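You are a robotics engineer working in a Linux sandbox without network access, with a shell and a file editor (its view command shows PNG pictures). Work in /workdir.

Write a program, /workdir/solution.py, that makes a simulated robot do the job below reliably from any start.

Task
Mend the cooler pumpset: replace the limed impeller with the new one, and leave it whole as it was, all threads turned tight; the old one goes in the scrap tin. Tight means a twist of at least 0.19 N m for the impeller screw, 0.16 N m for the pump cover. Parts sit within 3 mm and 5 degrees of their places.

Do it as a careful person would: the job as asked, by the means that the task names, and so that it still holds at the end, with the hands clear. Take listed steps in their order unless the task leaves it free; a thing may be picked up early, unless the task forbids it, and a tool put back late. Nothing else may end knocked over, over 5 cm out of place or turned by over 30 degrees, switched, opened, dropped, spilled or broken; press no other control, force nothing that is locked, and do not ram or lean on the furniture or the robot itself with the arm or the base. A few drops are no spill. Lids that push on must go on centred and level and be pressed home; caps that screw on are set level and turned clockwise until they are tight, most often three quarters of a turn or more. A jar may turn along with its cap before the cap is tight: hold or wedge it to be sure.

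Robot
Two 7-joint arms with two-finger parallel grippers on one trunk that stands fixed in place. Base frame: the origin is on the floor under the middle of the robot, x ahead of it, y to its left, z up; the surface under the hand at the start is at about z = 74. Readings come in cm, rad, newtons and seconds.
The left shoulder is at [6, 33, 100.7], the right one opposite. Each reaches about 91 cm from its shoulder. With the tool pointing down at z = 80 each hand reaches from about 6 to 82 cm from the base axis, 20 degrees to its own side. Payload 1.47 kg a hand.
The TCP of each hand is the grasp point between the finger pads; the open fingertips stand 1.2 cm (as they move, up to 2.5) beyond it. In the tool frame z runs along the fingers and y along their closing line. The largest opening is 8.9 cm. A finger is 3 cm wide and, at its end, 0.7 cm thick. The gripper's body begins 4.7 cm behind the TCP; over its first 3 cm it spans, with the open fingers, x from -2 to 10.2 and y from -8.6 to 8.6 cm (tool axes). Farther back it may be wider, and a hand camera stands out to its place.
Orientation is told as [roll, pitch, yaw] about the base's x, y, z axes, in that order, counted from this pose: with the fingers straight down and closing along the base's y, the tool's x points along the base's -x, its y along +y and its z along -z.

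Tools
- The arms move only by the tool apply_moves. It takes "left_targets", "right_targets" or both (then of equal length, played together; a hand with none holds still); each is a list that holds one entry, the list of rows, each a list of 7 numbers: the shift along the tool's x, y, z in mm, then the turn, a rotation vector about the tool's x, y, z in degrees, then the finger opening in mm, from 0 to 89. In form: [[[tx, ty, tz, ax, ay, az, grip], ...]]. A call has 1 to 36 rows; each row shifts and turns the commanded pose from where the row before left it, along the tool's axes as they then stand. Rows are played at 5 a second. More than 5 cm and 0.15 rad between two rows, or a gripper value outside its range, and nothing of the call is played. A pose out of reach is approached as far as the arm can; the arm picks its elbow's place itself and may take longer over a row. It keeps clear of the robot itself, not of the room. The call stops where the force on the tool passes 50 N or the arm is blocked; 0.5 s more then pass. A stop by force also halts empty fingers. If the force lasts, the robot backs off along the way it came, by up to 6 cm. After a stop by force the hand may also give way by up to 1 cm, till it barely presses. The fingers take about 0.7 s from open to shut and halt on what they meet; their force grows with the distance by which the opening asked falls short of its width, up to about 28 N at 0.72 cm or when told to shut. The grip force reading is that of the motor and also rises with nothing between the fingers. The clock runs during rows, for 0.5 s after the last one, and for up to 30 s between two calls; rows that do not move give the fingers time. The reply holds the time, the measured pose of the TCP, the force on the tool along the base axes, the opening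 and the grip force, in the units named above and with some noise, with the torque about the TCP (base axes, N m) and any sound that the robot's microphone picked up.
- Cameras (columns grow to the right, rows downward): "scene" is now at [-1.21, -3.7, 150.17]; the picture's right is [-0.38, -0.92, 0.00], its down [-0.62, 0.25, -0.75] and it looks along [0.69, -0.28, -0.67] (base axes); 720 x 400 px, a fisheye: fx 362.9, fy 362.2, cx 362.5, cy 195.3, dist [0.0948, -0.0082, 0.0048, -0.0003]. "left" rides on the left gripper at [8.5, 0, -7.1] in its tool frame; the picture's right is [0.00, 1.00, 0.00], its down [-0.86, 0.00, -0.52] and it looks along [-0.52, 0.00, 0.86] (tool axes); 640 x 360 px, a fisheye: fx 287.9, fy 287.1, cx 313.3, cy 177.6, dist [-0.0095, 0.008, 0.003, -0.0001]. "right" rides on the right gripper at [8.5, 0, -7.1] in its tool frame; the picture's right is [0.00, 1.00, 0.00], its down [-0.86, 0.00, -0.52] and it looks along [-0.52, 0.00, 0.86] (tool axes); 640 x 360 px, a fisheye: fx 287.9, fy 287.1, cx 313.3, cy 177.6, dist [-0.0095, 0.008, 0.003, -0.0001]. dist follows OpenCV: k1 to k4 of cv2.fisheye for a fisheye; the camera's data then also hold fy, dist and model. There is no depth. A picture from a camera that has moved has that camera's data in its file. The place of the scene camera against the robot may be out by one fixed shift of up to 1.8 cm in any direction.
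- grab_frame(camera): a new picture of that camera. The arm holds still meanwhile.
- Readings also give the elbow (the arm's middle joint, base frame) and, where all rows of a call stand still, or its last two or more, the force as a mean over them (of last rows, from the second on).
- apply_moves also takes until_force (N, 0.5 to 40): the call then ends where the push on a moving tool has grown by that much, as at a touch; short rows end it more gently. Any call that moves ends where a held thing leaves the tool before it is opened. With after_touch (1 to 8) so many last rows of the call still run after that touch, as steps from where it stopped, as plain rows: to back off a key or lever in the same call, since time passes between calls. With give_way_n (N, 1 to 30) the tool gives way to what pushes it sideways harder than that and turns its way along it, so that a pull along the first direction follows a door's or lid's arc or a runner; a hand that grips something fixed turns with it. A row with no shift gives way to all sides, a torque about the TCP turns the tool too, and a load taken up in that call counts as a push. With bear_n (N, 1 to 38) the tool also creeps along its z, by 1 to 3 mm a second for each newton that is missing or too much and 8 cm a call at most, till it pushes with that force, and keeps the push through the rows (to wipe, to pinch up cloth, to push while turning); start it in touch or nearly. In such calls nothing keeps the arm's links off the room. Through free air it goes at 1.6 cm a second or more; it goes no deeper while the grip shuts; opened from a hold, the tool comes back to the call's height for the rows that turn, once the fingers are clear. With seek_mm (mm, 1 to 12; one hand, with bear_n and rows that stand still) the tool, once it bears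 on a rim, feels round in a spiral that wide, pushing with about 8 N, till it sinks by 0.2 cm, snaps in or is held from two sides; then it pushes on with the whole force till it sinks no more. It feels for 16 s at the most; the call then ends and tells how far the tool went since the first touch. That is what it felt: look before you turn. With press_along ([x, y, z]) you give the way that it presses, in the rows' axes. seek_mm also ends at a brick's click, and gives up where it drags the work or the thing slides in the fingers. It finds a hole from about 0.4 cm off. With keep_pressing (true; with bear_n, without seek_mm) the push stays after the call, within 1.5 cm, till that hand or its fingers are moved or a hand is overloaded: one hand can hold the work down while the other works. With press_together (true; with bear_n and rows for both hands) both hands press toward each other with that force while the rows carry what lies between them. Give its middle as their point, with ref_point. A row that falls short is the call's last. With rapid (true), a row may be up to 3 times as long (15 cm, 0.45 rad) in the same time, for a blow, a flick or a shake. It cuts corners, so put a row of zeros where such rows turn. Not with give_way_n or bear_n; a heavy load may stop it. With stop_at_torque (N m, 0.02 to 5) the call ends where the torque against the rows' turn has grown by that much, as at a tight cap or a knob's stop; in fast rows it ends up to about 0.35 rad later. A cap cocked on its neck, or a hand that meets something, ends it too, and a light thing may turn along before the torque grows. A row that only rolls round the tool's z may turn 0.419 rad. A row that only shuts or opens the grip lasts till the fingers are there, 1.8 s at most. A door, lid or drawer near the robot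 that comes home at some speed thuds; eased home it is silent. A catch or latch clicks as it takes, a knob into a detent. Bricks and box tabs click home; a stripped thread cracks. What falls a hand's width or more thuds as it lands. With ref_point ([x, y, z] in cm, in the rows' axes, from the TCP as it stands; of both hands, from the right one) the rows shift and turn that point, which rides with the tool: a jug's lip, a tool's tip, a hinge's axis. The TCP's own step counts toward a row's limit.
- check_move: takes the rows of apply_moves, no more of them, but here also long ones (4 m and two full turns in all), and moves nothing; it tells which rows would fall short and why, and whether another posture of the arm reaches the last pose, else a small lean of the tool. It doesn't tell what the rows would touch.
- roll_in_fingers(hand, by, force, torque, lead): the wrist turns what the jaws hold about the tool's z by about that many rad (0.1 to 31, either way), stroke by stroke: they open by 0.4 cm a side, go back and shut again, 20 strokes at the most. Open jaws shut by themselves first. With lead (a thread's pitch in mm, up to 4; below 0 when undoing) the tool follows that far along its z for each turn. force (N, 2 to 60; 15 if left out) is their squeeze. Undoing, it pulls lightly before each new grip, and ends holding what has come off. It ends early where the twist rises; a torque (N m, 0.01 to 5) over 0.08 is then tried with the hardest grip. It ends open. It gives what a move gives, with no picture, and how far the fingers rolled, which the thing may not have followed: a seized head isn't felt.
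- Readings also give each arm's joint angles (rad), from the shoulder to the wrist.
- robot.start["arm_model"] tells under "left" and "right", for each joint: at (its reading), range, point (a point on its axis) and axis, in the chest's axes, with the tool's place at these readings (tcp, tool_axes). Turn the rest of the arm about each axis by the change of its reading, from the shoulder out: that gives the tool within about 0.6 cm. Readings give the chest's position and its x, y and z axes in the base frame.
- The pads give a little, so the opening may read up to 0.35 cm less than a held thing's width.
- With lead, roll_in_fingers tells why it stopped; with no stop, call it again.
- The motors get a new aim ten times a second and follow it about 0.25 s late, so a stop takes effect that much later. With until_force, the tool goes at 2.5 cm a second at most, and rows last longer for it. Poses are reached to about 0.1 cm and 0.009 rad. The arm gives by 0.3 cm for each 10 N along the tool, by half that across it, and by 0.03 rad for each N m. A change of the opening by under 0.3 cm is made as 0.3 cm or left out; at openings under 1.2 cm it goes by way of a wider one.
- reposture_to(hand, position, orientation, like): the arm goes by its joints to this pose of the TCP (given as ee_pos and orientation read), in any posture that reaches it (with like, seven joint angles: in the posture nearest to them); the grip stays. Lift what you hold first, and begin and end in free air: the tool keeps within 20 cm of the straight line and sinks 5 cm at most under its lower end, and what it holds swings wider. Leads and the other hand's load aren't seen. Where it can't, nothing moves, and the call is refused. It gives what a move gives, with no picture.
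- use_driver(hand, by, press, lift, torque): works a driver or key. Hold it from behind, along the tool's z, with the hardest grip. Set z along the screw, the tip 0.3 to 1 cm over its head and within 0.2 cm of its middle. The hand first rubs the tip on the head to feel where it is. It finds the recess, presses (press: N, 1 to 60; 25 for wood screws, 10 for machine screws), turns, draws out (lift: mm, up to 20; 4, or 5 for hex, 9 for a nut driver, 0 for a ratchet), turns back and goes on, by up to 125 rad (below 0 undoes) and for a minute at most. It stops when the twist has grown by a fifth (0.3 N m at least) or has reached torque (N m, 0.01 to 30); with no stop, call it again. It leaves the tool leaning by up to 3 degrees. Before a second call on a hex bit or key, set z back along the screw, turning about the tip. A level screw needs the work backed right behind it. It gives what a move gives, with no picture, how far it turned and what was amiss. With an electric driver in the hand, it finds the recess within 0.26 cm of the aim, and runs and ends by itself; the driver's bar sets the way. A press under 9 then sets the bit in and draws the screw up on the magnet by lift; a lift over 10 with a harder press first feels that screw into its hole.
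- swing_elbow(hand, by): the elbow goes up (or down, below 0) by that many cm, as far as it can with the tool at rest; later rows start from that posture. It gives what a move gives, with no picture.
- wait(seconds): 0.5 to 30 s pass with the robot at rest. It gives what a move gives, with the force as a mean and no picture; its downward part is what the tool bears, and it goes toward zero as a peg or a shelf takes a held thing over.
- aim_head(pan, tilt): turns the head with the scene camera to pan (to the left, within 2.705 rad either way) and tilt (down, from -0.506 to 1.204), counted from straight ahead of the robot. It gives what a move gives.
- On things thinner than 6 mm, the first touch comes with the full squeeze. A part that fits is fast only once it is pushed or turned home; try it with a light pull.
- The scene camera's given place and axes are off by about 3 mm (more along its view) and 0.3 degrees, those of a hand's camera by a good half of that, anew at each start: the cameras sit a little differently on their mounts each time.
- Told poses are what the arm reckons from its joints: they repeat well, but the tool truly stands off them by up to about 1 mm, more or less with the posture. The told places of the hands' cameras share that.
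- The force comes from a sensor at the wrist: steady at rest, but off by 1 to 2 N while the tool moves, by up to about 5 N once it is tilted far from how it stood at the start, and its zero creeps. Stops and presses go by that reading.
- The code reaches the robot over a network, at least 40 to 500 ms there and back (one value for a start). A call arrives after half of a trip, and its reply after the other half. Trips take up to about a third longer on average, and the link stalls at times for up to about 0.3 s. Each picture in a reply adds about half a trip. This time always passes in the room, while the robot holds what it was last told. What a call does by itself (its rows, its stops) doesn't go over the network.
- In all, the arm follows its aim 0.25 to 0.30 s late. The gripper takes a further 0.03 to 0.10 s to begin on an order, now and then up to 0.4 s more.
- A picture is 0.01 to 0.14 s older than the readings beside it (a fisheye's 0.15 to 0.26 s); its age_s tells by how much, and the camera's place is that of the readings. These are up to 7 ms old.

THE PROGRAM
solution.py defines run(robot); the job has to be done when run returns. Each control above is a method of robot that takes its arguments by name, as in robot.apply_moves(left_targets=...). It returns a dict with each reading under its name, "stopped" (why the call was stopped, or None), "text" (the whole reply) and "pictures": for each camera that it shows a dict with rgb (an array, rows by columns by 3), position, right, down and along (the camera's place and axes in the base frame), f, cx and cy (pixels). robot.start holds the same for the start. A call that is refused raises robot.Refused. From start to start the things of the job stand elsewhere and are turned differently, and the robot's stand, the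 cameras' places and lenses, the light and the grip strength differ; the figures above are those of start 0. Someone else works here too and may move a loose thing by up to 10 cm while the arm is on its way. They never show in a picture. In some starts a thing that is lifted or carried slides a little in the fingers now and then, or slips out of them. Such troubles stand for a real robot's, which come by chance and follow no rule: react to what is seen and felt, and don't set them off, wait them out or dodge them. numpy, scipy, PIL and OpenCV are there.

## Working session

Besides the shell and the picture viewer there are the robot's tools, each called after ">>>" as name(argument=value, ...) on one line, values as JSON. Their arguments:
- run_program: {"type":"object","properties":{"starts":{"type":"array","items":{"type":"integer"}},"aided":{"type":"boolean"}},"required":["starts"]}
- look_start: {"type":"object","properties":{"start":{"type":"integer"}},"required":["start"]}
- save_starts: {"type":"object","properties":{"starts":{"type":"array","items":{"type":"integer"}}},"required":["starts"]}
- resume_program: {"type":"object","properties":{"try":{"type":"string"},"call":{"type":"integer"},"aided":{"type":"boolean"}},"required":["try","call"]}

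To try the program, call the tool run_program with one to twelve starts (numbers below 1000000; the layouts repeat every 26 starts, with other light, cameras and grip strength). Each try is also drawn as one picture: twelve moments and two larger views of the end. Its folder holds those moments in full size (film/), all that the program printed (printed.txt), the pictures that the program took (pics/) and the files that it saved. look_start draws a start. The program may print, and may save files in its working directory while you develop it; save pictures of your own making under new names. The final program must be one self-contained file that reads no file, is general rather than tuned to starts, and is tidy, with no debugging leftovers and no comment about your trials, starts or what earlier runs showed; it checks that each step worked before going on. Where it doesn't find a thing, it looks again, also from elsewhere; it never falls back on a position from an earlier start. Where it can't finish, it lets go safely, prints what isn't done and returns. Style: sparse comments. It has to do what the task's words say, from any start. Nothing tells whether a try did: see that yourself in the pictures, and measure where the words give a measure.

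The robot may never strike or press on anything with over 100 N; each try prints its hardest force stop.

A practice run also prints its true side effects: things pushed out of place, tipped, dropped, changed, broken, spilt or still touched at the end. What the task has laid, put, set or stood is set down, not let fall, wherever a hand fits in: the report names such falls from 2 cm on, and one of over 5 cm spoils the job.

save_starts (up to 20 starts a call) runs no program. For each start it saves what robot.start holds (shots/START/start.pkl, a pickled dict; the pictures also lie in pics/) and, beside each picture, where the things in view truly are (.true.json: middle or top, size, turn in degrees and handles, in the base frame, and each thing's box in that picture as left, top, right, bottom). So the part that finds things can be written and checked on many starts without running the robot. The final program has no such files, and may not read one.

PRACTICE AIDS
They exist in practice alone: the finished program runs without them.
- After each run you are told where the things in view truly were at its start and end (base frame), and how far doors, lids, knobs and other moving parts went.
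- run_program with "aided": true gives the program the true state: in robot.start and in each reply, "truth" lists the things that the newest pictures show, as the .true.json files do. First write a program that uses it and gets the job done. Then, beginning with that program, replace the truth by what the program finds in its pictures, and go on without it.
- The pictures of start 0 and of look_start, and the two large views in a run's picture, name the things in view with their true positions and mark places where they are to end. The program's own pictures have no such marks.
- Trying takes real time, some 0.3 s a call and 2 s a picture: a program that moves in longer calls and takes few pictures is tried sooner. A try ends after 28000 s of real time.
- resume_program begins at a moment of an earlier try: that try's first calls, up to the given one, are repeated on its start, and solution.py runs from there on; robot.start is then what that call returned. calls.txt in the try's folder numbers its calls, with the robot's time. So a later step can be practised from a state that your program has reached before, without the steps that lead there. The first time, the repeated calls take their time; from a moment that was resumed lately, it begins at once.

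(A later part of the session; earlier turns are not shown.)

```bash
cd /workdir && cat src/b_arm.py
```

```text
@dataclass
class Pose:
    """TCP place, turn about the vertical (not wrapped) and a level rotation vector that tilts the tool."""
    p: np.ndarray
    yaw: float
    tilt: np.ndarray = field(default_factory=lambda: np.zeros(3))

    @property
    def axes(self):
        turn = Rotation.from_rotvec(self.tilt, degrees=True) * Rotation.from_euler('z', self.yaw, degrees=True)
        return turn.as_matrix() * [-1, 1, -1]

    def beyond(self, length):
        return self.p + length * self.axes[:, 2]

    def placing(self, offset, point):
        """The same attitude, with the point at that offset in the tool frame."""
        return replace(self, p=point - self.axes @ offset)

    def raised(self, height):
        return replace(self, p=self.p + height * UP)

    def toward(self, other, share):
        return Pose(*(a + share * (b - a) for a, b in zip(vars(self).values(), vars(other).values())))

    def share(self, goal, now):
        """How much of the way to the goal lies behind the third pose."""
        way, gone = (np.append(pose.p - self.p, 0.05 * (pose.yaw - self.yaw)) for pose in (goal, now))
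        return gone @ way / (way @ way + 1e-9)

    def to_base(self, points):
        return points @ self.axes.T + self.p


def pitched(yaw, pitch):
    """An attitude with the fingers closing level and the hand leaning toward its camera's side."""
    return Pose(np.zeros(3), yaw, -pitch * heading(yaw + 90))


class Load:
    """How a part lies in the hand. The slant of its axis counts from the hand's, toward the camera."""

    def __init__(self, part, pose, foot, axis=UP):
        self.part, self.yaw = part, pose.yaw
        self.foot = (foot - pose.p) @ pose.axes * [1, 0, 1]
        x, y, z = axis @ pose.axes
        self.slant, self.skew = np.degrees(np.arctan2(x + 1e-6, -z)), abs(y)

    def balls(self):
        points = self.part.hull(self.foot, np.array([np.sin(np.radians(self.slant)), 0, -np.cos(np.radians(self.slant))]))
        return np.column_stack([points, np.zeros(len(points))])


def hand_balls(opening):
    """Balls in the tool frame that cover the hand, as rows of x, y, z, radius; the first eight are the fingers."""
    half = opening / 2
    finger = [(-0.8, half + 0.3, 1.8, 0.7), (0.8, half + 0.3, 1.8, 0.7), (0, half + 0.7, -1.0, 1.6),
              (0, half + 1.9, -4.5, 2.2), (0, 2.5, -10.0, 4.0)]
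    return np.array([(x, side * y, z, r) for x, y, z, r in finger for side in (-1, 1)]
                    + [(0, 0, -10.5, 4.4), (0, 0, -16, 4.8), (0, 0, -24, 6.5),
                       (8.5, 0, -7.0, 2.6), (5, 0, -10, 2.2)])


class Link:
    """The robot, with its latest readings."""

    def __init__(self, robot):
        self.robot, self.last = robot, robot.start

    def call(self, name, **arguments):
        try:
            reply = getattr(self.robot, name)(**arguments)
        except self.robot.Refused as refusal:
            raise Trouble(f'{name} was refused: {refusal}')
        if 'left_ee_pos' in reply:
            self.last = reply
        return reply

    def picture(self, camera):
        return self.call('grab_frame', camera=camera)['pictures'][camera]


class Arm:
    REACH, SAFE_REACH = 64.4, 63.0  # the second leaves the arm room to give way at a touch

    def __init__(self, link, name):
        self.link, self.name = link, name
        self.side = 1 if name == 'left' else -1
        self.shoulder = np.array([6.0, 33.0 * self.side, 100.7])
        self.opening = min(self.width, 8.9)
        self.load, self.parked, self.mishaps = None, False, []
        self.resync()

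    def read(self, key):
        return np.array(self.link.last[f'{self.name}_{key}'], float)

    @property
    def width(self):
        return float(self.read('grip_width'))

    @property
    def z(self):
        return float(self.read('ee_pos')[2])

    @property
    def hang(self):
        return float(np.linalg.norm(self.load.foot)) if self.load else 2.5

    @property
    def pose(self):
        p = self.read('ee_pos')
        turn = Rotation.from_euler('xyz', self.read('orientation'))
        axis = turn.apply(UP)
        tilt = unit(np.cross(UP, axis)) * np.degrees(np.arctan2(np.hypot(*axis[:2]), axis[2]))
        yaw = (Rotation.from_rotvec(-tilt, degrees=True) * turn).as_rotvec(degrees=True)[2]
        rough = self.bearing(p) + self.side * np.degrees(self.read('joint angles')[6] + np.pi)
        return Pose(p, yaw + 360 * round((rough - yaw) / 360), tilt)

    def resync(self):
        self.aim, self.readings = self.pose, 1

    def bearing(self, p):
        return float(np.degrees(np.arctan2(p[1] - self.shoulder[1], p[0] - self.shoulder[0])))

    def yaws(self, p):
        """The lowest and highest yaw that the last joint allows at this place."""
        return sorted(self.bearing(p) + self.side * spin for spin in (30, 330))

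    def stretch(self, pose):
        """Distance from the shoulder to the wrist."""
        flange, axis = pose.beyond(-24.7), pose.axes[:, 2]
        back = self.shoulder - flange
        return float(np.linalg.norm(back - 7.6 * unit(back - axis * (back @ axis))))

    def misgiving(self, pose):
        """How near the pose comes to those in which the arm was held up."""
        mark = np.array([8.0, 0, -24.0])
        return sum(max(10 - np.linalg.norm(pose.to_base(mark) - other.to_base(mark)), 0) for other in self.mishaps)

    def strain(self, pose):
        """How far the wrist would be from where it has room: off the trunk and both shoulders, and within reach."""
        flange, stretch = pose.beyond(-24.7), self.stretch(pose)
        return self.misgiving(pose) + max(stretch - self.REACH, 39 - stretch, 22 - flange[0],
                                          28 - apart(flange, self.shoulder * [1, -1, 1]), 0)

    def held_up(self, why):
        self.mishaps.append(self.pose)
        return Trouble(why)

    def within_reach(self, pose, reach=REACH):
        """The pose, leaned about the lowest point of hand and load as far as the reach demands."""
        outward = heading(self.bearing(pose.p) - 90)
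        for lean in np.arange(0, 50, 0.5):
            leaned = replace(pose, tilt=pose.tilt + lean * outward).placing(self.hang * UP, pose.beyond(self.hang))
            if self.stretch(leaned) <= reach:
                return leaned
        raise Trouble(f'a place is out of reach of the {self.name} arm')

    def rows_between(self, a, b, step, roll):
        rolls = np.array_equal(a.tilt, b.tilt) and np.linalg.norm(b.p - a.p) < 0.3
        turn = abs(b.yaw - a.yaw) / roll if rolls else (abs(b.yaw - a.yaw) + np.linalg.norm(b.tilt - a.tilt)) / 8.0
        count = int(np.ceil(max(np.linalg.norm(b.p - a.p) / step, turn, 1)))
        poses = [a.toward(b, i / count) for i in range(count + 1)]
        rows = []
        for first, second in zip(poses, poses[1:]):
            turn = Rotation.from_matrix(first.axes.T @ second.axes).as_rotvec(degrees=True)
            shift = 10 * (second.p - first.p) @ first.axes
            rows.append([float(v) for v in (*shift, *turn * [not rolls, not rolls, 1], 10 * self.opening)])
        return rows

    def go(self, *moves, step=4.0, roll=23.5, empty=False, **options):
        """Plays poses, finger openings and pauses (None); returns whether a stop that was asked for ended them."""
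        start, rows = self.aim, []
        for move in moves:
            if isinstance(move, float):
                self.opening = move
                if move > 0:
                    self.load = None
            goal = move if isinstance(move, Pose) else self.aim
            rows += self.rows_between(self.aim, goal, step, roll)
            self.aim = goal
        for first in range(0, len(rows), 36):
            reply = self.link.call('apply_moves', **{f'{self.name}_targets': [rows[first:first + 36]]}, **options)
            if reply['stopped'] or 'out of reach' in reply['text']:
                self.aim = start.toward(self.aim, start.share(self.aim, self.pose))
                break
        self.follow('bear_n' in options)
        self.check_load()
        if 'out of reach' in reply['text'] or reply['stopped'] and not options and not empty:
            self.resync()
            raise self.held_up(f'the {self.name} arm did not get where it should')
        return bool(reply['stopped'])

    def follow(self, lost):
        """Draws the reckoned aim toward the readings, which scatter about it by the joints' friction."""
        pose = self.pose
        pushed = np.linalg.norm(self.read('force')) > 2.0
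        if lost or np.linalg.norm(pose.p - self.aim.p) > (4.0 if pushed else 0.6):
            self.resync()
        elif not pushed and abs(pose.yaw - self.aim.yaw) < 2.0:
            self.readings += 1
            self.aim = self.aim.toward(pose, max(1 / self.readings, 0.15))

    def check_load(self):
        if self.load and self.width < 0.4 * self.load.part.width:
            part, self.load = self.load.part, None
            raise part.lose(np.append(self.pose.p[:2], TABLE + 2), f'the {part.name} slipped out of the fingers')

    def holds(self, width):
        return abs(self.width - width) < 0.25

    def release(self, *moves):
        self.go(min(self.width + 1.6, 8.9), *moves, step=2.0)

    def lower(self, goal, force=3.0, step=0.15, past=0.0, short=0.2):
        """Goes down till it is at the goal or meets something; returns how far above the goal it ended."""
        for _ in range(4):
            before = self.z
            met = self.go(goal.raised(-past), step=step, until_force=force)
            pressed = np.linalg.norm(self.read('force')) > force + 3.0
            if not met or pressed or self.z < goal.p[2] + short or self.z > before - 0.06:
                break
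            step = min(step, 0.2)
        return self.z - goal.p[2]

    @property
    def twisted(self):
        joints = self.read('joint angles')
        return abs(joints[0]) > 2.2 or abs(joints[2]) > 1.6

    def unwind(self, pose):
        """Goes to the pose by the joints, with the elbow in the arm's upright plane."""
        bearing, out = self.bearing(pose.p), (apart(pose.p, self.shoulder) - 47) / 17
        like = [np.radians(-self.side * bearing), 0.8 * out, 0, 1.7 - 0.7 * out, 0, 1.4,
                np.radians(self.side * (pose.yaw - bearing) - 180)]
        orientation = Rotation.from_matrix(pose.axes * [-1, 1, -1]).as_euler('xyz')
        self.link.call('reposture_to', hand=self.name, position=pose.p.tolist(),
                       orientation=orientation.tolist(), like=[float(v) for v in like])
        self.resync()

    def view(self, hidden=()):
        fingers = map(self.pose.to_base, finger_hulls(self.width))
        return View(self.link.picture(self.name), [*fingers, *hidden])
```

```bash
cd /workdir && cat src/c_bench.py
```

```text
class Bench:
    """Where things are, and how the hands get about between them."""

    def __init__(self, robot):
        self.link = Link(robot)
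        self.arms = self.left, self.right = Arm(self.link, 'left'), Arm(self.link, 'right')
        self.parts = make_parts()
        self.strainer, self.cover, self.old, self.new, self.screw, self.driver, self.tin = self.parts
        self.pump = self.holster = self.worker = None
        self.flats = 0.0
        self.overviews, self.records, self.finds = 0, [], []

    def seat(self, part):
        return self.pump + part.seat * UP

    @property
    def turn(self):
        """How the pump's board is turned, by where the screwdriver's block stands."""
        return np.exp(1j * np.angle(complex(*(self.holster - self.pump)[:2]) / (4 - 27j)))

    def obstacles(self, but=None):
        """Upright boxes with round corners, as rows of x, y, half length, half width, radius, bottom and top."""
        pump = [(0, 0, 0, 4.2, 0, 8.3), (0, 0, 0, 3.8, 0, 13.5), (0, 0, 0, 3.2, 0, 14.7), (0, 0, 0, 2.5, 0, 18.2)]
        spout, board = (-5.2j, 0, 1.0, 0.8, 10.5, 12.5), (0, 5.5, 8.5, 0, 0, 1.8)
        block, card = (4 - 24j, 2.0, 5.0, 0, 0, 5.0), (30 + 24j, 0, 16.0, 7.0, 0, 27.0)
        origin, turn, things = complex(*self.pump[:2]), self.turn, []
        for at, *size in [*pump, spout, board, block, card]:
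            things.append(((origin + turn * at).real, (origin + turn * at).imag, *size))
        things += [(*wall[:2], 0, 0, 1.8, 0, self.tin.height) for wall in self.tin.at + 6.2 * circle(12)]
        for part in (part for part in self.parts if part not in (but, self.tin)):
            if part.state == 'fitted':
                things.append((*self.pump[:2], 0, 0, part.radius, 0, part.seat + part.height))
            elif part.state == 'laid':
                things.append((*part.at[:2], 0, 0, part.radius, 0, part.at[2] + part.height - TABLE))
            elif part.state == 'lost':
                if part.at is None or apart(part.at, self.pump) < 8:
                    things.append((*self.pump[:2], 0, 0, part.radius, 0, 18.0 + part.height))
                if part.at is not None:
                    things.append((*part.at[:2], 0, 0, 1.2 * part.radius, 0, part.at[2] + part.radius - TABLE))
        return np.array(things) + [0, 0, 0, 0, 0, TABLE, TABLE]

    def level_gaps(self, points, things):
        away = (points[..., None, :2] - things[:, :2]) @ [1, 1j] / self.turn
        return beyond_corner(abs(away.real) - things[:, 2], abs(away.imag) - things[:, 3]) - things[:, 4]

    def gaps(self, spots, but=None):
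        return self.level_gaps(spots, self.obstacles(but)).min(-1)

    def ground(self, spots, below, but):
        """The height of the highest top under each spot, of those below the given height."""
        things = self.obstacles(but)
        return np.where((self.level_gaps(spots, things) < 0) & (things[:, 6] < below), things[:, 6], TABLE).max(-1)

    def clearance(self, points, but=None):
        things, z = self.obstacles(but), points[..., 2:]
        return beyond_corner(self.level_gaps(points, things), np.maximum(things[:, 5] - z, z - things[:, 6])).min(-1)

    def room(self, pose, opening, but=None, shifts=np.zeros(3)):
        """The least gap between the hand and anything else, there and on the way down; the bench stops no finger."""
        balls = hand_balls(opening)
        shifts = np.reshape(shifts, (-1, 3))
        shifts = np.vstack([shifts, *(shifts[[0, -1]] + height * UP for height in (3, 6, 9))])
        centres = pose.to_base(balls[:, :3]) + shifts[:, None]
        gaps = self.clearance(centres, but)
        gaps[:, 8:] = np.minimum(gaps[:, 8:], centres[:, 8:, 2] - TABLE)
        return float((gaps - balls[:, 3]).min())

    def clear_height(self, arm, pose, things):
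        """The least height of the TCP, at this place and attitude, that keeps hand and load well clear."""
        balls = hand_balls(max(arm.opening, arm.width))
        if arm.load:
            balls = np.vstack([balls, arm.load.balls()])
        centres, wide = pose.to_base(balls[:, :3]), balls[:, 3:]
        tops = np.where(self.level_gaps(centres, things) < wide + 2.8, things[:, 6] + 2.8, TABLE + 4.5).max(1)
        return pose.p[2] + float(np.max(tops + wide[:, 0] - centres[:, 2]))

    def free_spot(self, arms, gap=9.0, alone=False):
        """A place on the bench that these arms reach well; what one arm alone needs goes to that arm's side."""
        spots = grid(((25 + gap, 66), (-50, 50)), 2.0, TABLE)
        reaches = [np.linalg.norm(spots[:, :2] - arm.shoulder[:2], axis=1) for arm in arms]
        cost = (np.linalg.norm(spots - self.pump, axis=1) + 25 * np.maximum(gap - self.gaps(spots), 0)
                + sum(20 * np.maximum(reach - 72 + gap, 0) + 6 * np.maximum(50 - reach, 0) for reach in reaches)
                + alone * np.maximum(16 - arms[0].side * spots[:, 1], 0))
        return spots[np.argmin(cost)]

    def travel(self, arm, goal, step=4.0):
        """Goes to the goal with the other arm out of the way."""
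        self.park(self.left if arm is self.right else self.right)
        self.cross(arm, goal, step)

    def route(self, arm, start, goal, bulge):
        """The cost and the poses of a way that bends aside by so much; a load stays as low as it can."""
        count = int(max((apart(start.p, goal.p) + abs(bulge)) / 3.0, np.linalg.norm(goal.tilt - start.tilt) / 7)) + 2
        first, last = start.yaw, goal.yaw
        if min(apart(start.p, arm.shoulder), apart(goal.p, arm.shoulder)) < 54 or bulge:
            # Near its highest yaw the arm swings its elbow out, and would twist round close by the shoulder.
            first, last = (min(pose.yaw, arm.yaws(pose.p)[1] - 60) for pose in (start, goal))
        if start.p[2] < goal.p[2]:
            first = np.clip(first, last - 7 * count, last + 7 * count)
        else:
            last = np.clip(last, first - 7 * count, first + 7 * count)
        legs = [(start.yaw, first, 0, 0), (first, last, 0, 1), (last, goal.yaw, 1, 1)]
        marks = [np.linspace((a, begin), (b, end), count if begin < end else int(np.ceil(abs(b - a) / 23)), False)
                 for a, b, begin, end in legs]
        aside, poses = bulge * np.cross(UP, unit((goal.p - start.p) * [1, 1, 0])), []
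        for yaw, share in np.vstack([*marks, (goal.yaw, 1)]):
            pose = start.toward(goal, share)
            poses.append(Pose(pose.p + aside * 4 * share * (1 - share), yaw, pose.tilt))
        places, things = np.array([pose.p for pose in poses]), self.obstacles()
        wanted = np.minimum(places[:, 2], min(start.p[2], goal.p[2]) if arm.load else np.inf)
        wanted = np.maximum(wanted, [self.clear_height(arm, pose, things) for pose in poses])
        way = np.append(0, np.cumsum(np.linalg.norm(np.diff(places[:, :2], axis=0), axis=1)))
        heights = np.max(wanted - 2.5 * np.maximum(abs(way - way[:, None]) - 2.0, 0), 1)
        poses = [pose.raised(z - pose.p[2]) for pose, z in zip(poses, heights)]
        climb = abs(np.diff([start.p[2], *heights, goal.p[2]])).sum()
        awkward = [max(arm.strain(pose), 46 - apart(pose.p, arm.shoulder), 36 - pose.p[0]) for pose in poses]
        aloft = np.diff(way) @ (heights[1:] - heights.min()) * bool(arm.load)
        return way[-1] + climb + 0.2 * aloft + 2 * sum(awkward), poses

    def cross(self, arm, goal, step=4.0):
        """Goes over or round whatever lies in the way."""
        arm.parked = False
        if not arm.load and (arm.twisted or arm.read('joint angles')[1] < -0.5 and arm.z > 105):
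            if arm.z < 104:
                arm.go(arm.within_reach(arm.aim.raised(104 - arm.z)))
            arm.unwind(self.parking(arm))
        routes = [self.route(arm, arm.aim, goal, bulge) for bulge in (0, 6, -6, 12, -12, 18, -18)]
        poses = min(routes, key=lambda route: route[0])[1]
        log('route', arm.name, arm.load and arm.load.part.name, int(np.argmin([r[0] for r in routes])), arm.aim.p.round(), goal.p.round(), [int(p.p[2]) for p in poses])
        if poses[0].p[2] > arm.aim.p[2] + 1:
            poses.insert(0, poses[0])
        if poses[-1].p[2] > goal.p[2] + 1:
            poses += [poses[-1], goal.raised(1.0)]
        arm.go(*map(arm.within_reach, [*poses, goal]), None, step=step)

    def parking(self, arm):
        p = np.array([55.0, 54.0 * arm.side, 102.0])
        return Pose(p, np.mean(arm.yaws(p)))

    def park(self, arm):
        if not arm.parked:
            pose = self.parking(arm)
            low, high = arm.yaws(pose.p)
            self.cross(arm, replace(pose, yaw=np.clip(arm.aim.yaw, low + 30, high - 60)))
            arm.parked = True

    def overview(self):
        """Three views of the bench with both hands drawn back, each time from a little elsewhere."""
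        for arm in self.arms:
            if self.holster is not None and arm.z < 108:
                self.park(arm)
        x, y, pan = [(36, 36, 0.0), (42, 40, -0.3), (42, 30, 0.3)][self.overviews % 3]
        self.overviews += 1
        for arm in self.arms:
            p = np.array([x, y * arm.side, 111.0])
            arm.unwind(Pose(p, arm.bearing(p) + 30 * arm.side, np.array([-12.0 * arm.side, -12, 0])))
            arm.parked = False
        self.link.call('aim_head', pan=pan, tilt=0.9)
        return [View(self.link.picture('scene')), self.left.view(), self.right.view()]

    def watch(self):
        """Four views of the pump's surroundings, always from the same places."""
        views = {}
        for arm in sorted(self.arms, key=lambda one: one.parked):
            for yaw in (205 * arm.side, 285 * arm.side):
                arm.opening = 8.9
                self.travel(arm, arm.within_reach(Pose(self.pump + 27 * UP - 8 * heading(yaw), yaw)))
                views[yaw] = arm.view()
        return [views[yaw] for yaw in sorted(views)]

    def laid_hulls(self):
        return [part.hull(part.at) for part in self.parts if part.state == 'laid' and part is not self.tin]

    def fittings(self):
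        """Hulls of the bright bolts and brackets on the pump's board."""
        places = self.turn * np.array([4.5 + 7.5j, 4.5 - 7.5j, -4.5 + 7.5j, -4.5 - 7.5j, 5.2j, -5.2j])
        return [self.pump + (at.real, at.imag, 2.0) + 0.7 * circle(8) for at in places]

    def record(self):
        """Pictures to compare with, should the screw or the limed impeller fall: neither has a telling colour."""
        self.records = self.records or [(view, self.laid_hulls()) for view in self.watch()]

    def changes(self):
        known = self.laid_hulls() + [self.cover.hull(self.seat(self.cover))]
        return [view.subtract(earlier, known + hulls) for view, (earlier, hulls) in zip(self.watch(), self.records)]

    def viewpoints(self, arm, part, close):
        """Poses that put the part in the middle of the hand's picture: cost, line of sight and pose."""
        camera, ray = np.array([8.5, 0, -7.1]), np.array([-0.42, 0, 0.91] if close else [-0.57, 0, 0.82])
        first, outward = arm.yaws(part.at)[0] - 10, heading(arm.bearing(part.at) - 90)
        for spin, distance, lean in product(range(0, 280, 20), range(12 if close else 21, 42, 3), (0, 15, 30, 45)):
            pose = Pose(part.at, first + spin, lean * outward).placing(camera + distance * ray, part.at)
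            low, high = arm.yaws(pose.p)
            if low - 15 < pose.yaw < high - 45 and arm.stretch(pose) <= arm.REACH:
                sight = pose.axes @ ray
                hidden = self.clearance(part.at - np.outer(np.arange(2, distance), sight), part).min() < 0.3
                fingers = pose.to_base(hand_balls(arm.opening)[:8, :3])[:, 2].min() - TABLE + 0.2
                room = min(self.room(pose, arm.opening, self.screw), fingers)
                yield distance + lean / 8 + 20 * hidden + 15 * max(2.5 - room, 0) + 2 * arm.strain(pose), sight, pose

    def look_round(self, part, close=False):
        """Three near views of the place where a part is thought to be, from different sides."""
        arm = min(self.arms, key=lambda one: abs(apart(one.shoulder, part.at) - 55) + 8 * one.parked
                  - one.side * part.at[1] / 2)
        arm.opening = 1.2 if close else 8.9
        options, poses = list(self.viewpoints(arm, part, close)), []
        for _ in range(3 * bool(options)):
            _, taken, pose = min(options, key=lambda option: option[0])
            options = [(cost + 40 * max(0.7 - np.linalg.norm(sight - taken), 0), sight, other)
                       for cost, sight, other in options]
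            poses.append(pose)
        if not poses:
            raise Trouble(f'the {part.name} is too far off')
        views = []
        for pose in sorted(poses, key=lambda one: one.yaw, reverse=bool(arm.aim.yaw > arm.yaws(part.at)[0] + 120)):
            self.travel(arm, pose)
            views.append(arm.view(self.laid_hulls() + self.fittings() if part is self.screw else ()))
        return views

    def hiding_places(self, part):
        area, step = ((25.0, 86.0), (-72.0, 72.0)), 0.35 * part.radius
        if part is self.screw:
            points = grid(area, step, TABLE)
            points[:, 2] = self.ground(points, TABLE + 2, part) + part.LYING
            points = points[sum(np.linalg.norm(points - at, axis=1) < 1.5 for at in self.finds) + 0 * points[:, 0] < 3]
            points = points[self.clearance(points, part) > -0.3]
        else:
            points = np.vstack([cube(area, step, TABLE, TABLE + 4 + part.radius),
                                cube(around(self.pump, 7), step, TABLE + 5, TABLE + 20 + part.height),
                                cube(around(self.holster, 4), step, TABLE + 5, TABLE + 11)])
        return points[np.hypot(points[:, 0] - 6, abs(points[:, 1]) - 33) < 84]

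    def looks(self, part):
        """Ever wider views in which to seek a part: the views, how many should show it, and the circle they cover."""
        last, faint = part.at, part in (self.old, self.screw) and bool(self.records)
        compare_first = faint and (last is None or self.gaps(last, part) < 10)
        if compare_first:
            yield self.changes(), 2, self.pump, 40
        if last is not None:
            part.at = np.append(last[:2], max(last[2], self.ground(last, np.inf, part)))
            yield self.look_round(part), 3, last, 16
        if not compare_first:
            yield self.changes() if faint else self.watch(), 2, self.pump, 40
        for _ in range(3):
            views = self.overview()
            yield views, 2, self.pump, 80
            yield views[:1], 1, self.pump, 80

    def find(self, part):
        """Foot and axis of a lost part. Each likely place is checked from close by."""
        points = self.hiding_places(part)
        for views, count, centre, radius in self.looks(part):
            compared = views[0].compared
            for _ in range(3):
                likely = points[within(points, centre, radius)]
                if part is self.screw and not compared:
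                    likely = likely[self.gaps(likely, part) > 1.5]
                foot, axis, score = part.locate(views, likely, count)
                log('find', part.name, 'changes' if radius == 40 else None if radius == 80 else centre, foot, axis, score)
                if score < part.least * (0.6 if radius > 40 else 1.0):
                    break
                part.at = lead = foot + part.middle * axis
                if part is self.screw:
                    self.finds.append(lead)
                    foot, axis, score = part.attitude(self.look_round(part, close=True))
                elif part is not self.old or not compared or self.gaps(lead, part) > 4:
                    foot, axis, score = part.locate(self.look_round(part), points[within(points, lead, 8)], 3)
                log('check', part.name, lead, foot, axis, score)
                if score >= part.least:
                    part.at = foot + part.middle * axis
                    return foot, axis
                points = points[np.linalg.norm(points - lead, axis=1) > 1.5 + part.radius]
        self.finds, part.at = [], None
        raise Trouble(f'the {part.name} is not to be found')

    def sight(self, arm, part):
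        """Looks at an upright part from close by; returns whether it is still about where it was thought to be."""
        view = arm.view()
        at, score = part.fit([view], around(part.at, 12.0), part.at[2])
        log('sight', part.name, at, score)
        if score < min(part.least, 0.4):
            raise part.lose(part.at if part is self.tin else None, f'the {part.name} is not where it was')
        moved, part.at = apart(at, part.at), at
        if part is self.driver:
            rim, turn = np.multiply.outer([1.65, 1.75, 1.85, 1.95], circle(72)), circle(72) @ [1, 1j, 0]
            yellow = view.sample(view.mask('yellow'), at + 8.6 * UP + rim).mean(0)
            self.flats += (np.degrees(np.angle(-yellow @ turn ** 4)) / 4 - 5 - self.flats + 45) % 90 - 45
            log('flats', self.flats)
        return moved < 2.5
```

```bash
cd /workdir && cat src/d_hands.py
```

```text
class Handling(Bench):
    """Picking things up, putting them down, and getting back what has fallen."""
    PITCHES = (-70, 35)

    def plan_grip(self, arm, part, turn):
        """The cost and pose of the best grip from above; with a turn, the hand is upright and can turn so far."""
        low, high = arm.yaws(part.at)
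        yaws = np.arange(low - 15, high - turn - 44, 15)
        if part is self.driver:
            yaws = [low - 15 + (self.flats - turn - low + 15) % 180]
        options = []
        for pitch in [0] if turn else [0, 8, -8, 16, -16, 24, -24, 32, -32]:
            for yaw in yaws:
                poses = [pitched(yaw + some, pitch).placing(2.5 * UP, part.at + (part.grip - 2.5) * UP)
                         for some in np.arange(0, turn + 1, 45)]
                if arm.stretch(poses[0]) <= arm.SAFE_REACH:
                    room = min(self.room(pose, part.width + 2.0, part) for pose in poses)
                    cost = abs(pitch) / 16 + 2 * max(2.5 - room, 0) + abs(yaw + turn - high + 60) / 600
                    if room > -0.3:
                        options.append((cost + arm.misgiving(poses[0]) / 4, poses[0]))
        return min(options, key=lambda option: option[0], default=(np.inf, None))

    def shut(self, arm, part, *moves):
        arm.go(*moves, 0.0)
        if not arm.holds(part.width):
            arm.release()
            raise part.lose(arm.pose.beyond(part.grip - part.middle), f'the fingers missed the {part.name}')

    def centre(self, arm, part, pose):
        """Grips twice, a quarter turn apart, which centres a loose part in the hand and the hand on a fast one."""
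        moves = []
        for turn in (90, 0):
            self.shut(arm, part, *moves)
            closing = pose.axes[:, 1]
            pose = replace(pose, p=pose.p + closing * ((arm.pose.p - pose.p) @ closing), yaw=pose.yaw + turn)
            moves = [part.width + 1.4, replace(arm.aim, yaw=pose.yaw), pose, None]
        return pose

    def hold(self, arm, part, pose):
        arm.load, part.state = Load(part, pose, pose.beyond(2.5) - (part.grip - 2.5) * UP), 'held'

    def take(self, arm, part, centred=True):
        for _ in range(4):
            cost, pose = self.plan_grip(arm, part, 90 * centred)
            log('plan', part.name, cost, pose)
            if pose is None:
                raise Trouble(f'there is no room to grip the {part.name}')
            arm.opening = part.width + 2.2
            self.travel(arm, pose.raised(max(6.0, 10.0 - part.grip)))
            before = part.at
            if self.sight(arm, part):
                break
        else:
            raise Trouble(f'the {part.name} does not stay in its place')
        pose = replace(pose, p=pose.p + part.at - before)
        if part is self.driver:
            pose.yaw += (self.flats - pose.yaw + 45) % 90 - 45
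        arm.go(pose.raised(part.height - part.grip + 3.5), step=2.0)
        if arm.lower(pose, force=5.0, step=0.5) > 0.4:
            raise part.lose(part.at + part.middle * UP, f'the fingers met something above the {part.name}')
        if centred:
            pose = self.centre(arm, part, pose)
        else:
            self.shut(arm, part)
        self.hold(arm, part, pose)

    def grips_across(self, part, foot, axis):
        """Ways to grip a fallen part round its body, with their cost; those that can turn it upright are cheap."""
        middle, depth = foot + part.middle * axis, part.middle * axis[2] + part.sink(axis[2]) - 0.15
        pitches = range(self.PITCHES[0], 31, 5)
        if part is self.screw:
            pitches, depth = range(self.PITCHES[0], 1, 5), min(depth, 0.55)
        for arm, skew, pitch in product(self.arms, range(0, 360, 30 if part.height < 4 else 180), pitches):
            # The lowest corner of the fingers goes down to whatever the part lies on.
            level, steep = abs(heading(pitch)[:2]) + 1e-6
            inward = min(0.45 if part is self.screw else 1.5, 0.5 * depth / steep)
            offset = np.array([(1.5 - inward) * (1 if pitch > 0 else -1), 0,
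                               tip_reach(2 * part.radius) - min(2.0, (depth - inward * steep) / level)])
            low, high = arm.yaws(middle)
            yaw = low - 15 + (np.degrees(np.arctan2(axis[1], axis[0])) + skew - low + 15) % 360
            pose = pitched(yaw, pitch).placing(offset, middle)
            if yaw > high + 15 or arm.stretch(pose.raised(2.0)) > arm.SAFE_REACH:
                continue
            load, room = Load(part, pose, foot, axis), self.room(pose, 2 * part.radius + 2.0, part)
            cost = self.tilt_left(load) / 15
            if not self.rights(arm, load):
                # A screw that is laid down with its head too low falls back onto it.
                cost = 5 + cost / 2 + 5 * load.skew + 4 * (part is self.screw and self.tilt_left(load) > 78)
            if room > -0.1:
                yield cost + 4 * max(1.5 - room, 0) + arm.strain(pose) / 2 + abs(pitch) / 40 + 0.5 * arm.parked, arm, pose

    def come_over(self, arm, pose, part, least, step=4.0):
        """Goes to above the pose, and no lower than where the hand still has plenty of room."""
        heights, opening = least + np.arange(0, 22, 2), max(arm.opening, arm.width * bool(arm.load))
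        height = next((one for one in heights if self.room(pose.raised(one), opening, part) > 2.5), heights[-1])
        self.travel(arm, pose.raised(height), step)

    def come_down(self, arm, pose, part, least):
        """Goes down beside a fallen part by feel; returns how far above the pose it ends."""
        self.come_over(arm, pose, part, least)
        return arm.lower(pose, force=3.0, step=0.3, short=0.4 * part.radius)

    def shoves(self, part, foot, axis):
        """Ways to push a part into the open with the shut fingertips: cost, arm, first pose and stroke."""
        body, middle = part.hull(foot, axis), foot + part.middle * axis
        floor, top = max(body[:, 2].min(), self.ground(middle, middle[2], part)), body[:, 2].max()
        snug = min(self.clearance(body, part).min(), 0.0) - 0.3
        tilts = np.vstack([np.zeros(3), 14 * circle(6), 27 * circle(8), 40 * circle(8)])
        for way, length, aside, rise in product(circle(16), (3, 7, 12), (0, 0.9, -0.9), (0.9, 2.5)):
            behind = np.max((middle - body) @ way) + 1.3 + 0.35 * (top - floor - rise)
            tip = np.append(middle[:2], floor + rise) - behind * way + aside * np.cross(UP, way)
            lane, end = np.linspace(0, (length + 1) * way, 6), middle + length * way
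            if (tip[2] > top - 0.4 or self.clearance(body + lane[:, None], part).min() < snug
                    or self.clearance(tip + lane + UP, part).min() < 1.0):
                continue
            gain = min(self.gaps(end, part), 8) + min(apart(end, self.pump), 16) / 4 - abs(end[0] - 54) / 6 - length / 8
            across = np.degrees(np.arctan2(way[1], way[0])) + 90
            for arm, half_turn, tilt in product(self.arms, (0, 180), tilts):
                low, high = arm.yaws(tip)
                pose = Pose(tip, low + (across + half_turn - low) % 360, tilt).placing(tip_reach(0) * UP, tip)
                ends = [pose.raised(2.0), replace(pose, p=pose.p + lane[-1]).raised(2.0)]
                if pose.yaw < high and max(map(arm.stretch, ends)) <= arm.SAFE_REACH:
                    room = self.room(pose, 0.0, part, lane)
                    if room > 0.2:
                        cost = 4 * max(1.2 - room, 0) + np.linalg.norm(tilt) / 25 + abs(aside) + rise / 2
                        yield cost + max(map(arm.strain, ends)) + 0.5 * arm.parked - gain, arm, pose, lane[-1]

    def shove(self, part, foot, axis):
        """Pushes a part out of a tight place, or moves a neighbour away; returns whether there was a way to."""
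        part.state, part.at = 'lost', foot + part.middle * axis
        cost, arm, pose, stroke = min(self.shoves(part, foot, axis), key=lambda way: way[0], default=[np.inf] * 4)
        log('shove', part.name, np.degrees(np.arccos(axis[2])), cost, pose, stroke)
        for other in (self.strainer, self.cover, self.old, self.new):
            if cost > -2 and other.state == 'laid' and apart(other.at, part.at) < other.radius + part.radius + 5:
                if min(self.plan_grip(one, other, 0)[0] for one in self.arms) < 6:
                    self.shift(other)
                    return True
        if np.isinf(cost):
            return False
        arm.opening = 0.0
        if self.come_down(arm, pose, part, part.hull(foot, axis)[:, 2].max() - pose.p[2] + 5.0) < 0.5:
            start = arm.aim.raised(max(arm.z - pose.p[2], 0))
            arm.go(replace(start, p=start.p + stroke), step=0.5, until_force=8)
            part.at = part.at + (arm.aim.p - start.p) * [1, 1, 0] - unit(stroke)
            arm.go(arm.aim.toward(start, min(0.4 / (apart(arm.aim.p, start.p) + 1e-9), 1)))
        arm.mishaps.append(pose)
        arm.go(arm.within_reach(arm.aim.raised(7.0)), step=1.0)
        return True

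    def take_across(self, arm, pose, part, foot, axis):
        arm.opening = min(2 * part.radius + 2.0, 8.9)
        gap = self.come_down(arm, pose, part, part.radius + 3.5)
        if gap > 0.6 * part.radius:
            raise arm.held_up(f'the fingers met something above the fallen {part.name}')
        arm.go(arm.aim.raised(0.15 * (gap > 0.1)), 0.0)
        if not 1.0 < arm.width / part.radius < 2.4:
            arm.release()
            raise arm.held_up(f'the fingers missed the fallen {part.name}')
        arm.load, part.at = Load(part, replace(pose, p=arm.pose.p), foot, axis), None

    def tilt_left(self, load):
        return abs(load.slant + np.clip(-load.slant, *self.PITCHES))

    def hole(self, part):
        """Where a part that cannot stand by itself is kept: in its block, or in the limed impeller's bore."""
        if part is self.screw:
            return self.old.at + (part.seat - self.old.seat) * UP
        return self.holster if part is self.driver else None

    def rights(self, arm, load):
        """Whether the hand can lean so far that the part goes into its hole, or comes upright when it is let go."""
        part, hole = load.part, self.hole(load.part)
        if load.skew > 0.2 or hole is not None and apart(hole, arm.shoulder) > 76:
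            return False
        bears = {self.driver: 3, self.screw: 15}.get(part, 0.7 * np.degrees(np.arctan2(part.radius, part.middle)))
        return self.tilt_left(load) < bears

    def plan_put(self, arm, spot, upright=True):
        """The pose that stands the load on the spot, or lays it so that a leaning hand can come at it."""
        part, slant = arm.load.part, arm.load.slant
        pitch = np.clip(np.sign(slant) * (0 if upright else 60 if part is self.screw else 90) - slant, *self.PITCHES)
        foot = spot + part.sink(np.cos(np.radians(slant + pitch))) * UP * (abs(slant + pitch) > 1)
        low, high = arm.yaws(spot)
        yaws = np.clip(arm.load.yaw + np.arange(-360, 361, 15), low - 15, high - 45)

        def cost(yaw, lean):
            pose = pitched(yaw, lean).placing(arm.load.foot, foot)
            room = self.room(pose, arm.width + 1.6, part)
            return (2 * max(2.5 - room, 0) + 20 * max(-room, 0) * (lean == pitch) + abs(yaw - arm.load.yaw) / 300
                    + abs(lean) / 60 * (arm.strain(pose) + max(abs(arm.stretch(pose.raised(3.0)) - 53) - 8, 0))
                    + arm.misgiving(pose) / 4)

        leans = [pitch] if upright else [pitch, pitch, *self.PITCHES]
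        yaw = min(yaws, key=lambda one: sum(cost(one, lean) for lean in leans))
        return pitched(yaw, pitch).placing(arm.load.foot, foot)

    def let_go(self, arm, spot):
        part = arm.load.part
        if part.state == 'held':
            part.state, part.at = 'laid', spot
        else:
            part.at = arm.aim.beyond(1.0)
        arm.release(arm.within_reach(arm.aim.raised(max(part.height - part.grip + 4.0, 3.0))))

    def put(self, arm, spot, upright=True):
        part = arm.load.part
        pose = arm.within_reach(self.plan_put(arm, spot, upright))
        self.come_over(arm, pose, part, 3.0, step=3.0)
        gap = arm.lower(pose, force=2.5, step=0.3, past=1.5, short=0.5)
        log('put', part.name, spot, gap)
        self.let_go(arm, spot)

    def sink(self, arm, goal, force):
        """Pushes the load on down its hole, stirring it where it catches; returns how high it stays."""
        part = arm.load.part
        for stir in (0.12, 0.2, 0.28, 0) if part is self.driver else (0,):
            gap = arm.lower(goal, force=1.5 * force, step=0.15, past=0.5, short=0.3 * part.entry)
            log('sink', gap)
            if gap < 0.3 * part.entry or not stir:
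                return gap
            ring = [replace(arm.aim, p=arm.aim.p + shift) for shift in stir * circle(16)]
            arm.go(*ring, ring[0], arm.aim, bear_n=force, press_along=(-UP @ goal.axes).tolist())
            goal = arm.aim.raised(goal.p[2] - arm.z)

    def put_in_hole(self, arm, foot):
        """Slides the load down a hole, feeling about for it if need be; returns whether it went in."""
        part = arm.load.part
        pose, force = self.plan_put(arm, foot), max(1.3 * part.entry, 2.5)
        self.travel(arm, pose.raised(part.entry + 2.0), step=3.0)
        rings = [0.35 * ring * circle(max(6 * ring, 1)) for ring in range(4 if part is self.driver else 2)]
        for shift in np.vstack(rings):
            trial, over = replace(pose, p=pose.p + shift), max(arm.z - pose.p[2], part.entry) + 0.5
            if shift.any():
                arm.go(arm.aim.raised(pose.p[2] + over - arm.aim.p[2]), trial.raised(over))
            gap = arm.lower(trial, force=force, step=0.15, short=0.3 * part.entry)
            if gap > 0.3 * part.entry and part is self.driver and abs(arm.load.slant) < 1 and not shift.any():
                arm.go(None, None, None, bear_n=5, seek_mm=5)
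                gap = arm.z - pose.p[2]
                trial = arm.aim.raised(-gap)
            log('hole', part.name, shift, gap)
            if gap < part.entry - 0.65 and self.sink(arm, trial, force) < 0.7 * part.entry:
                self.let_go(arm, foot)
                if part is self.screw:
                    part.state, part.at = 'riding', foot
                return True
        return False

    def put_away(self, arm):
        part = arm.load.part
        upright = self.rights(arm, arm.load)
        if part in (self.driver, self.screw):
            if upright and self.put_in_hole(arm, self.hole(part)):
                return
            part.state, part.at, upright = 'lost', None, False
        if part is self.driver and arm is self.left:
            spot = self.free_spot(self.arms, gap=14.0)
        elif part.state == 'lost':
            spot = self.free_spot([arm], gap=15.0)
        elif part in (self.strainer, self.cover) and arm is self.worker:
            spot = self.free_spot([arm], alone=True)
        else:
            spot = self.free_spot([arm, self.worker] + [self.left] * (part is self.old))
        self.put(arm, spot, upright)

    def shift(self, part):
        """Moves an upright part to where there is room round it."""
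        arm = min(self.arms, key=lambda one: self.plan_grip(one, part, 0)[0] + (one is not self.worker))
        if self.plan_grip(arm, part, 0)[0] > 8 and self.shove(part, part.at, UP):
            self.retrieve(part)
        else:
            part.state = 'laid'
            self.take(arm, part, centred=False)
            self.put_away(arm)

    def recover(self, part):
        """Takes a lost part one move nearer to standing in a known place."""
        if part is self.tin:
            at, score = part.fit(self.overview(), BENCH, TABLE)
            if score > 0.3:
                part.state, part.at = 'laid', at
            return
        foot, axis = self.find(part)
        off_seat = np.linalg.norm(foot + part.height / 2 * (axis - UP) - self.seat(part))
        if part is self.driver and axis[2] > 0.95 and apart(foot, self.holster) < 2:
            proud = foot[2] - self.holster[2]
            part.state, part.at = 'laid', self.holster + proud * (proud > 1.5) * UP
        elif part.seat and abs(axis[2]) > 0.9 and off_seat < 1.3:
            part.state = 'fitted'
        elif axis[2] < 0.99 or part in (self.driver, self.screw):
            grips = self.grips_across(part, foot, axis)
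            cost, arm, pose = min(grips, key=lambda grip: grip[0], default=(np.inf, None, None))
            log('across', part.name, np.degrees(np.arccos(axis[2])), cost, pose, pose and Load(part, pose, foot, axis).slant, pose and Load(part, pose, foot, axis).skew)
            if cost > 17 and self.shove(part, foot, axis):
                return
            if pose is None:
                raise Trouble(f'there is no room to get at the {part.name}')
            self.take_across(arm, pose, part, foot, axis)
            self.put_away(arm)
        else:
            part.state, part.at = 'laid', foot + part.middle * (axis - UP)
            if part.at[2] < TABLE + 0.8:
                part.at[2] = TABLE
            else:
                self.shift(part)

    def retrieve(self, part):
        for _ in range(5):
            if part.state == 'lost':
                self.recover(part)
        if part.state == 'lost':
            raise Trouble(f'the {part.name} does not come upright')

    def empty_hands(self):
        for arm in self.arms:
            if arm.load and arm.load.part.state != 'fitted':
                self.put_away(arm)
            elif arm.opening == 0 and arm.width > 0.3:
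                arm.release()

    def clear_up(self):
        self.empty_hands()
        for part in self.parts:
            if part is not self.screw:
                self.retrieve(part)
```

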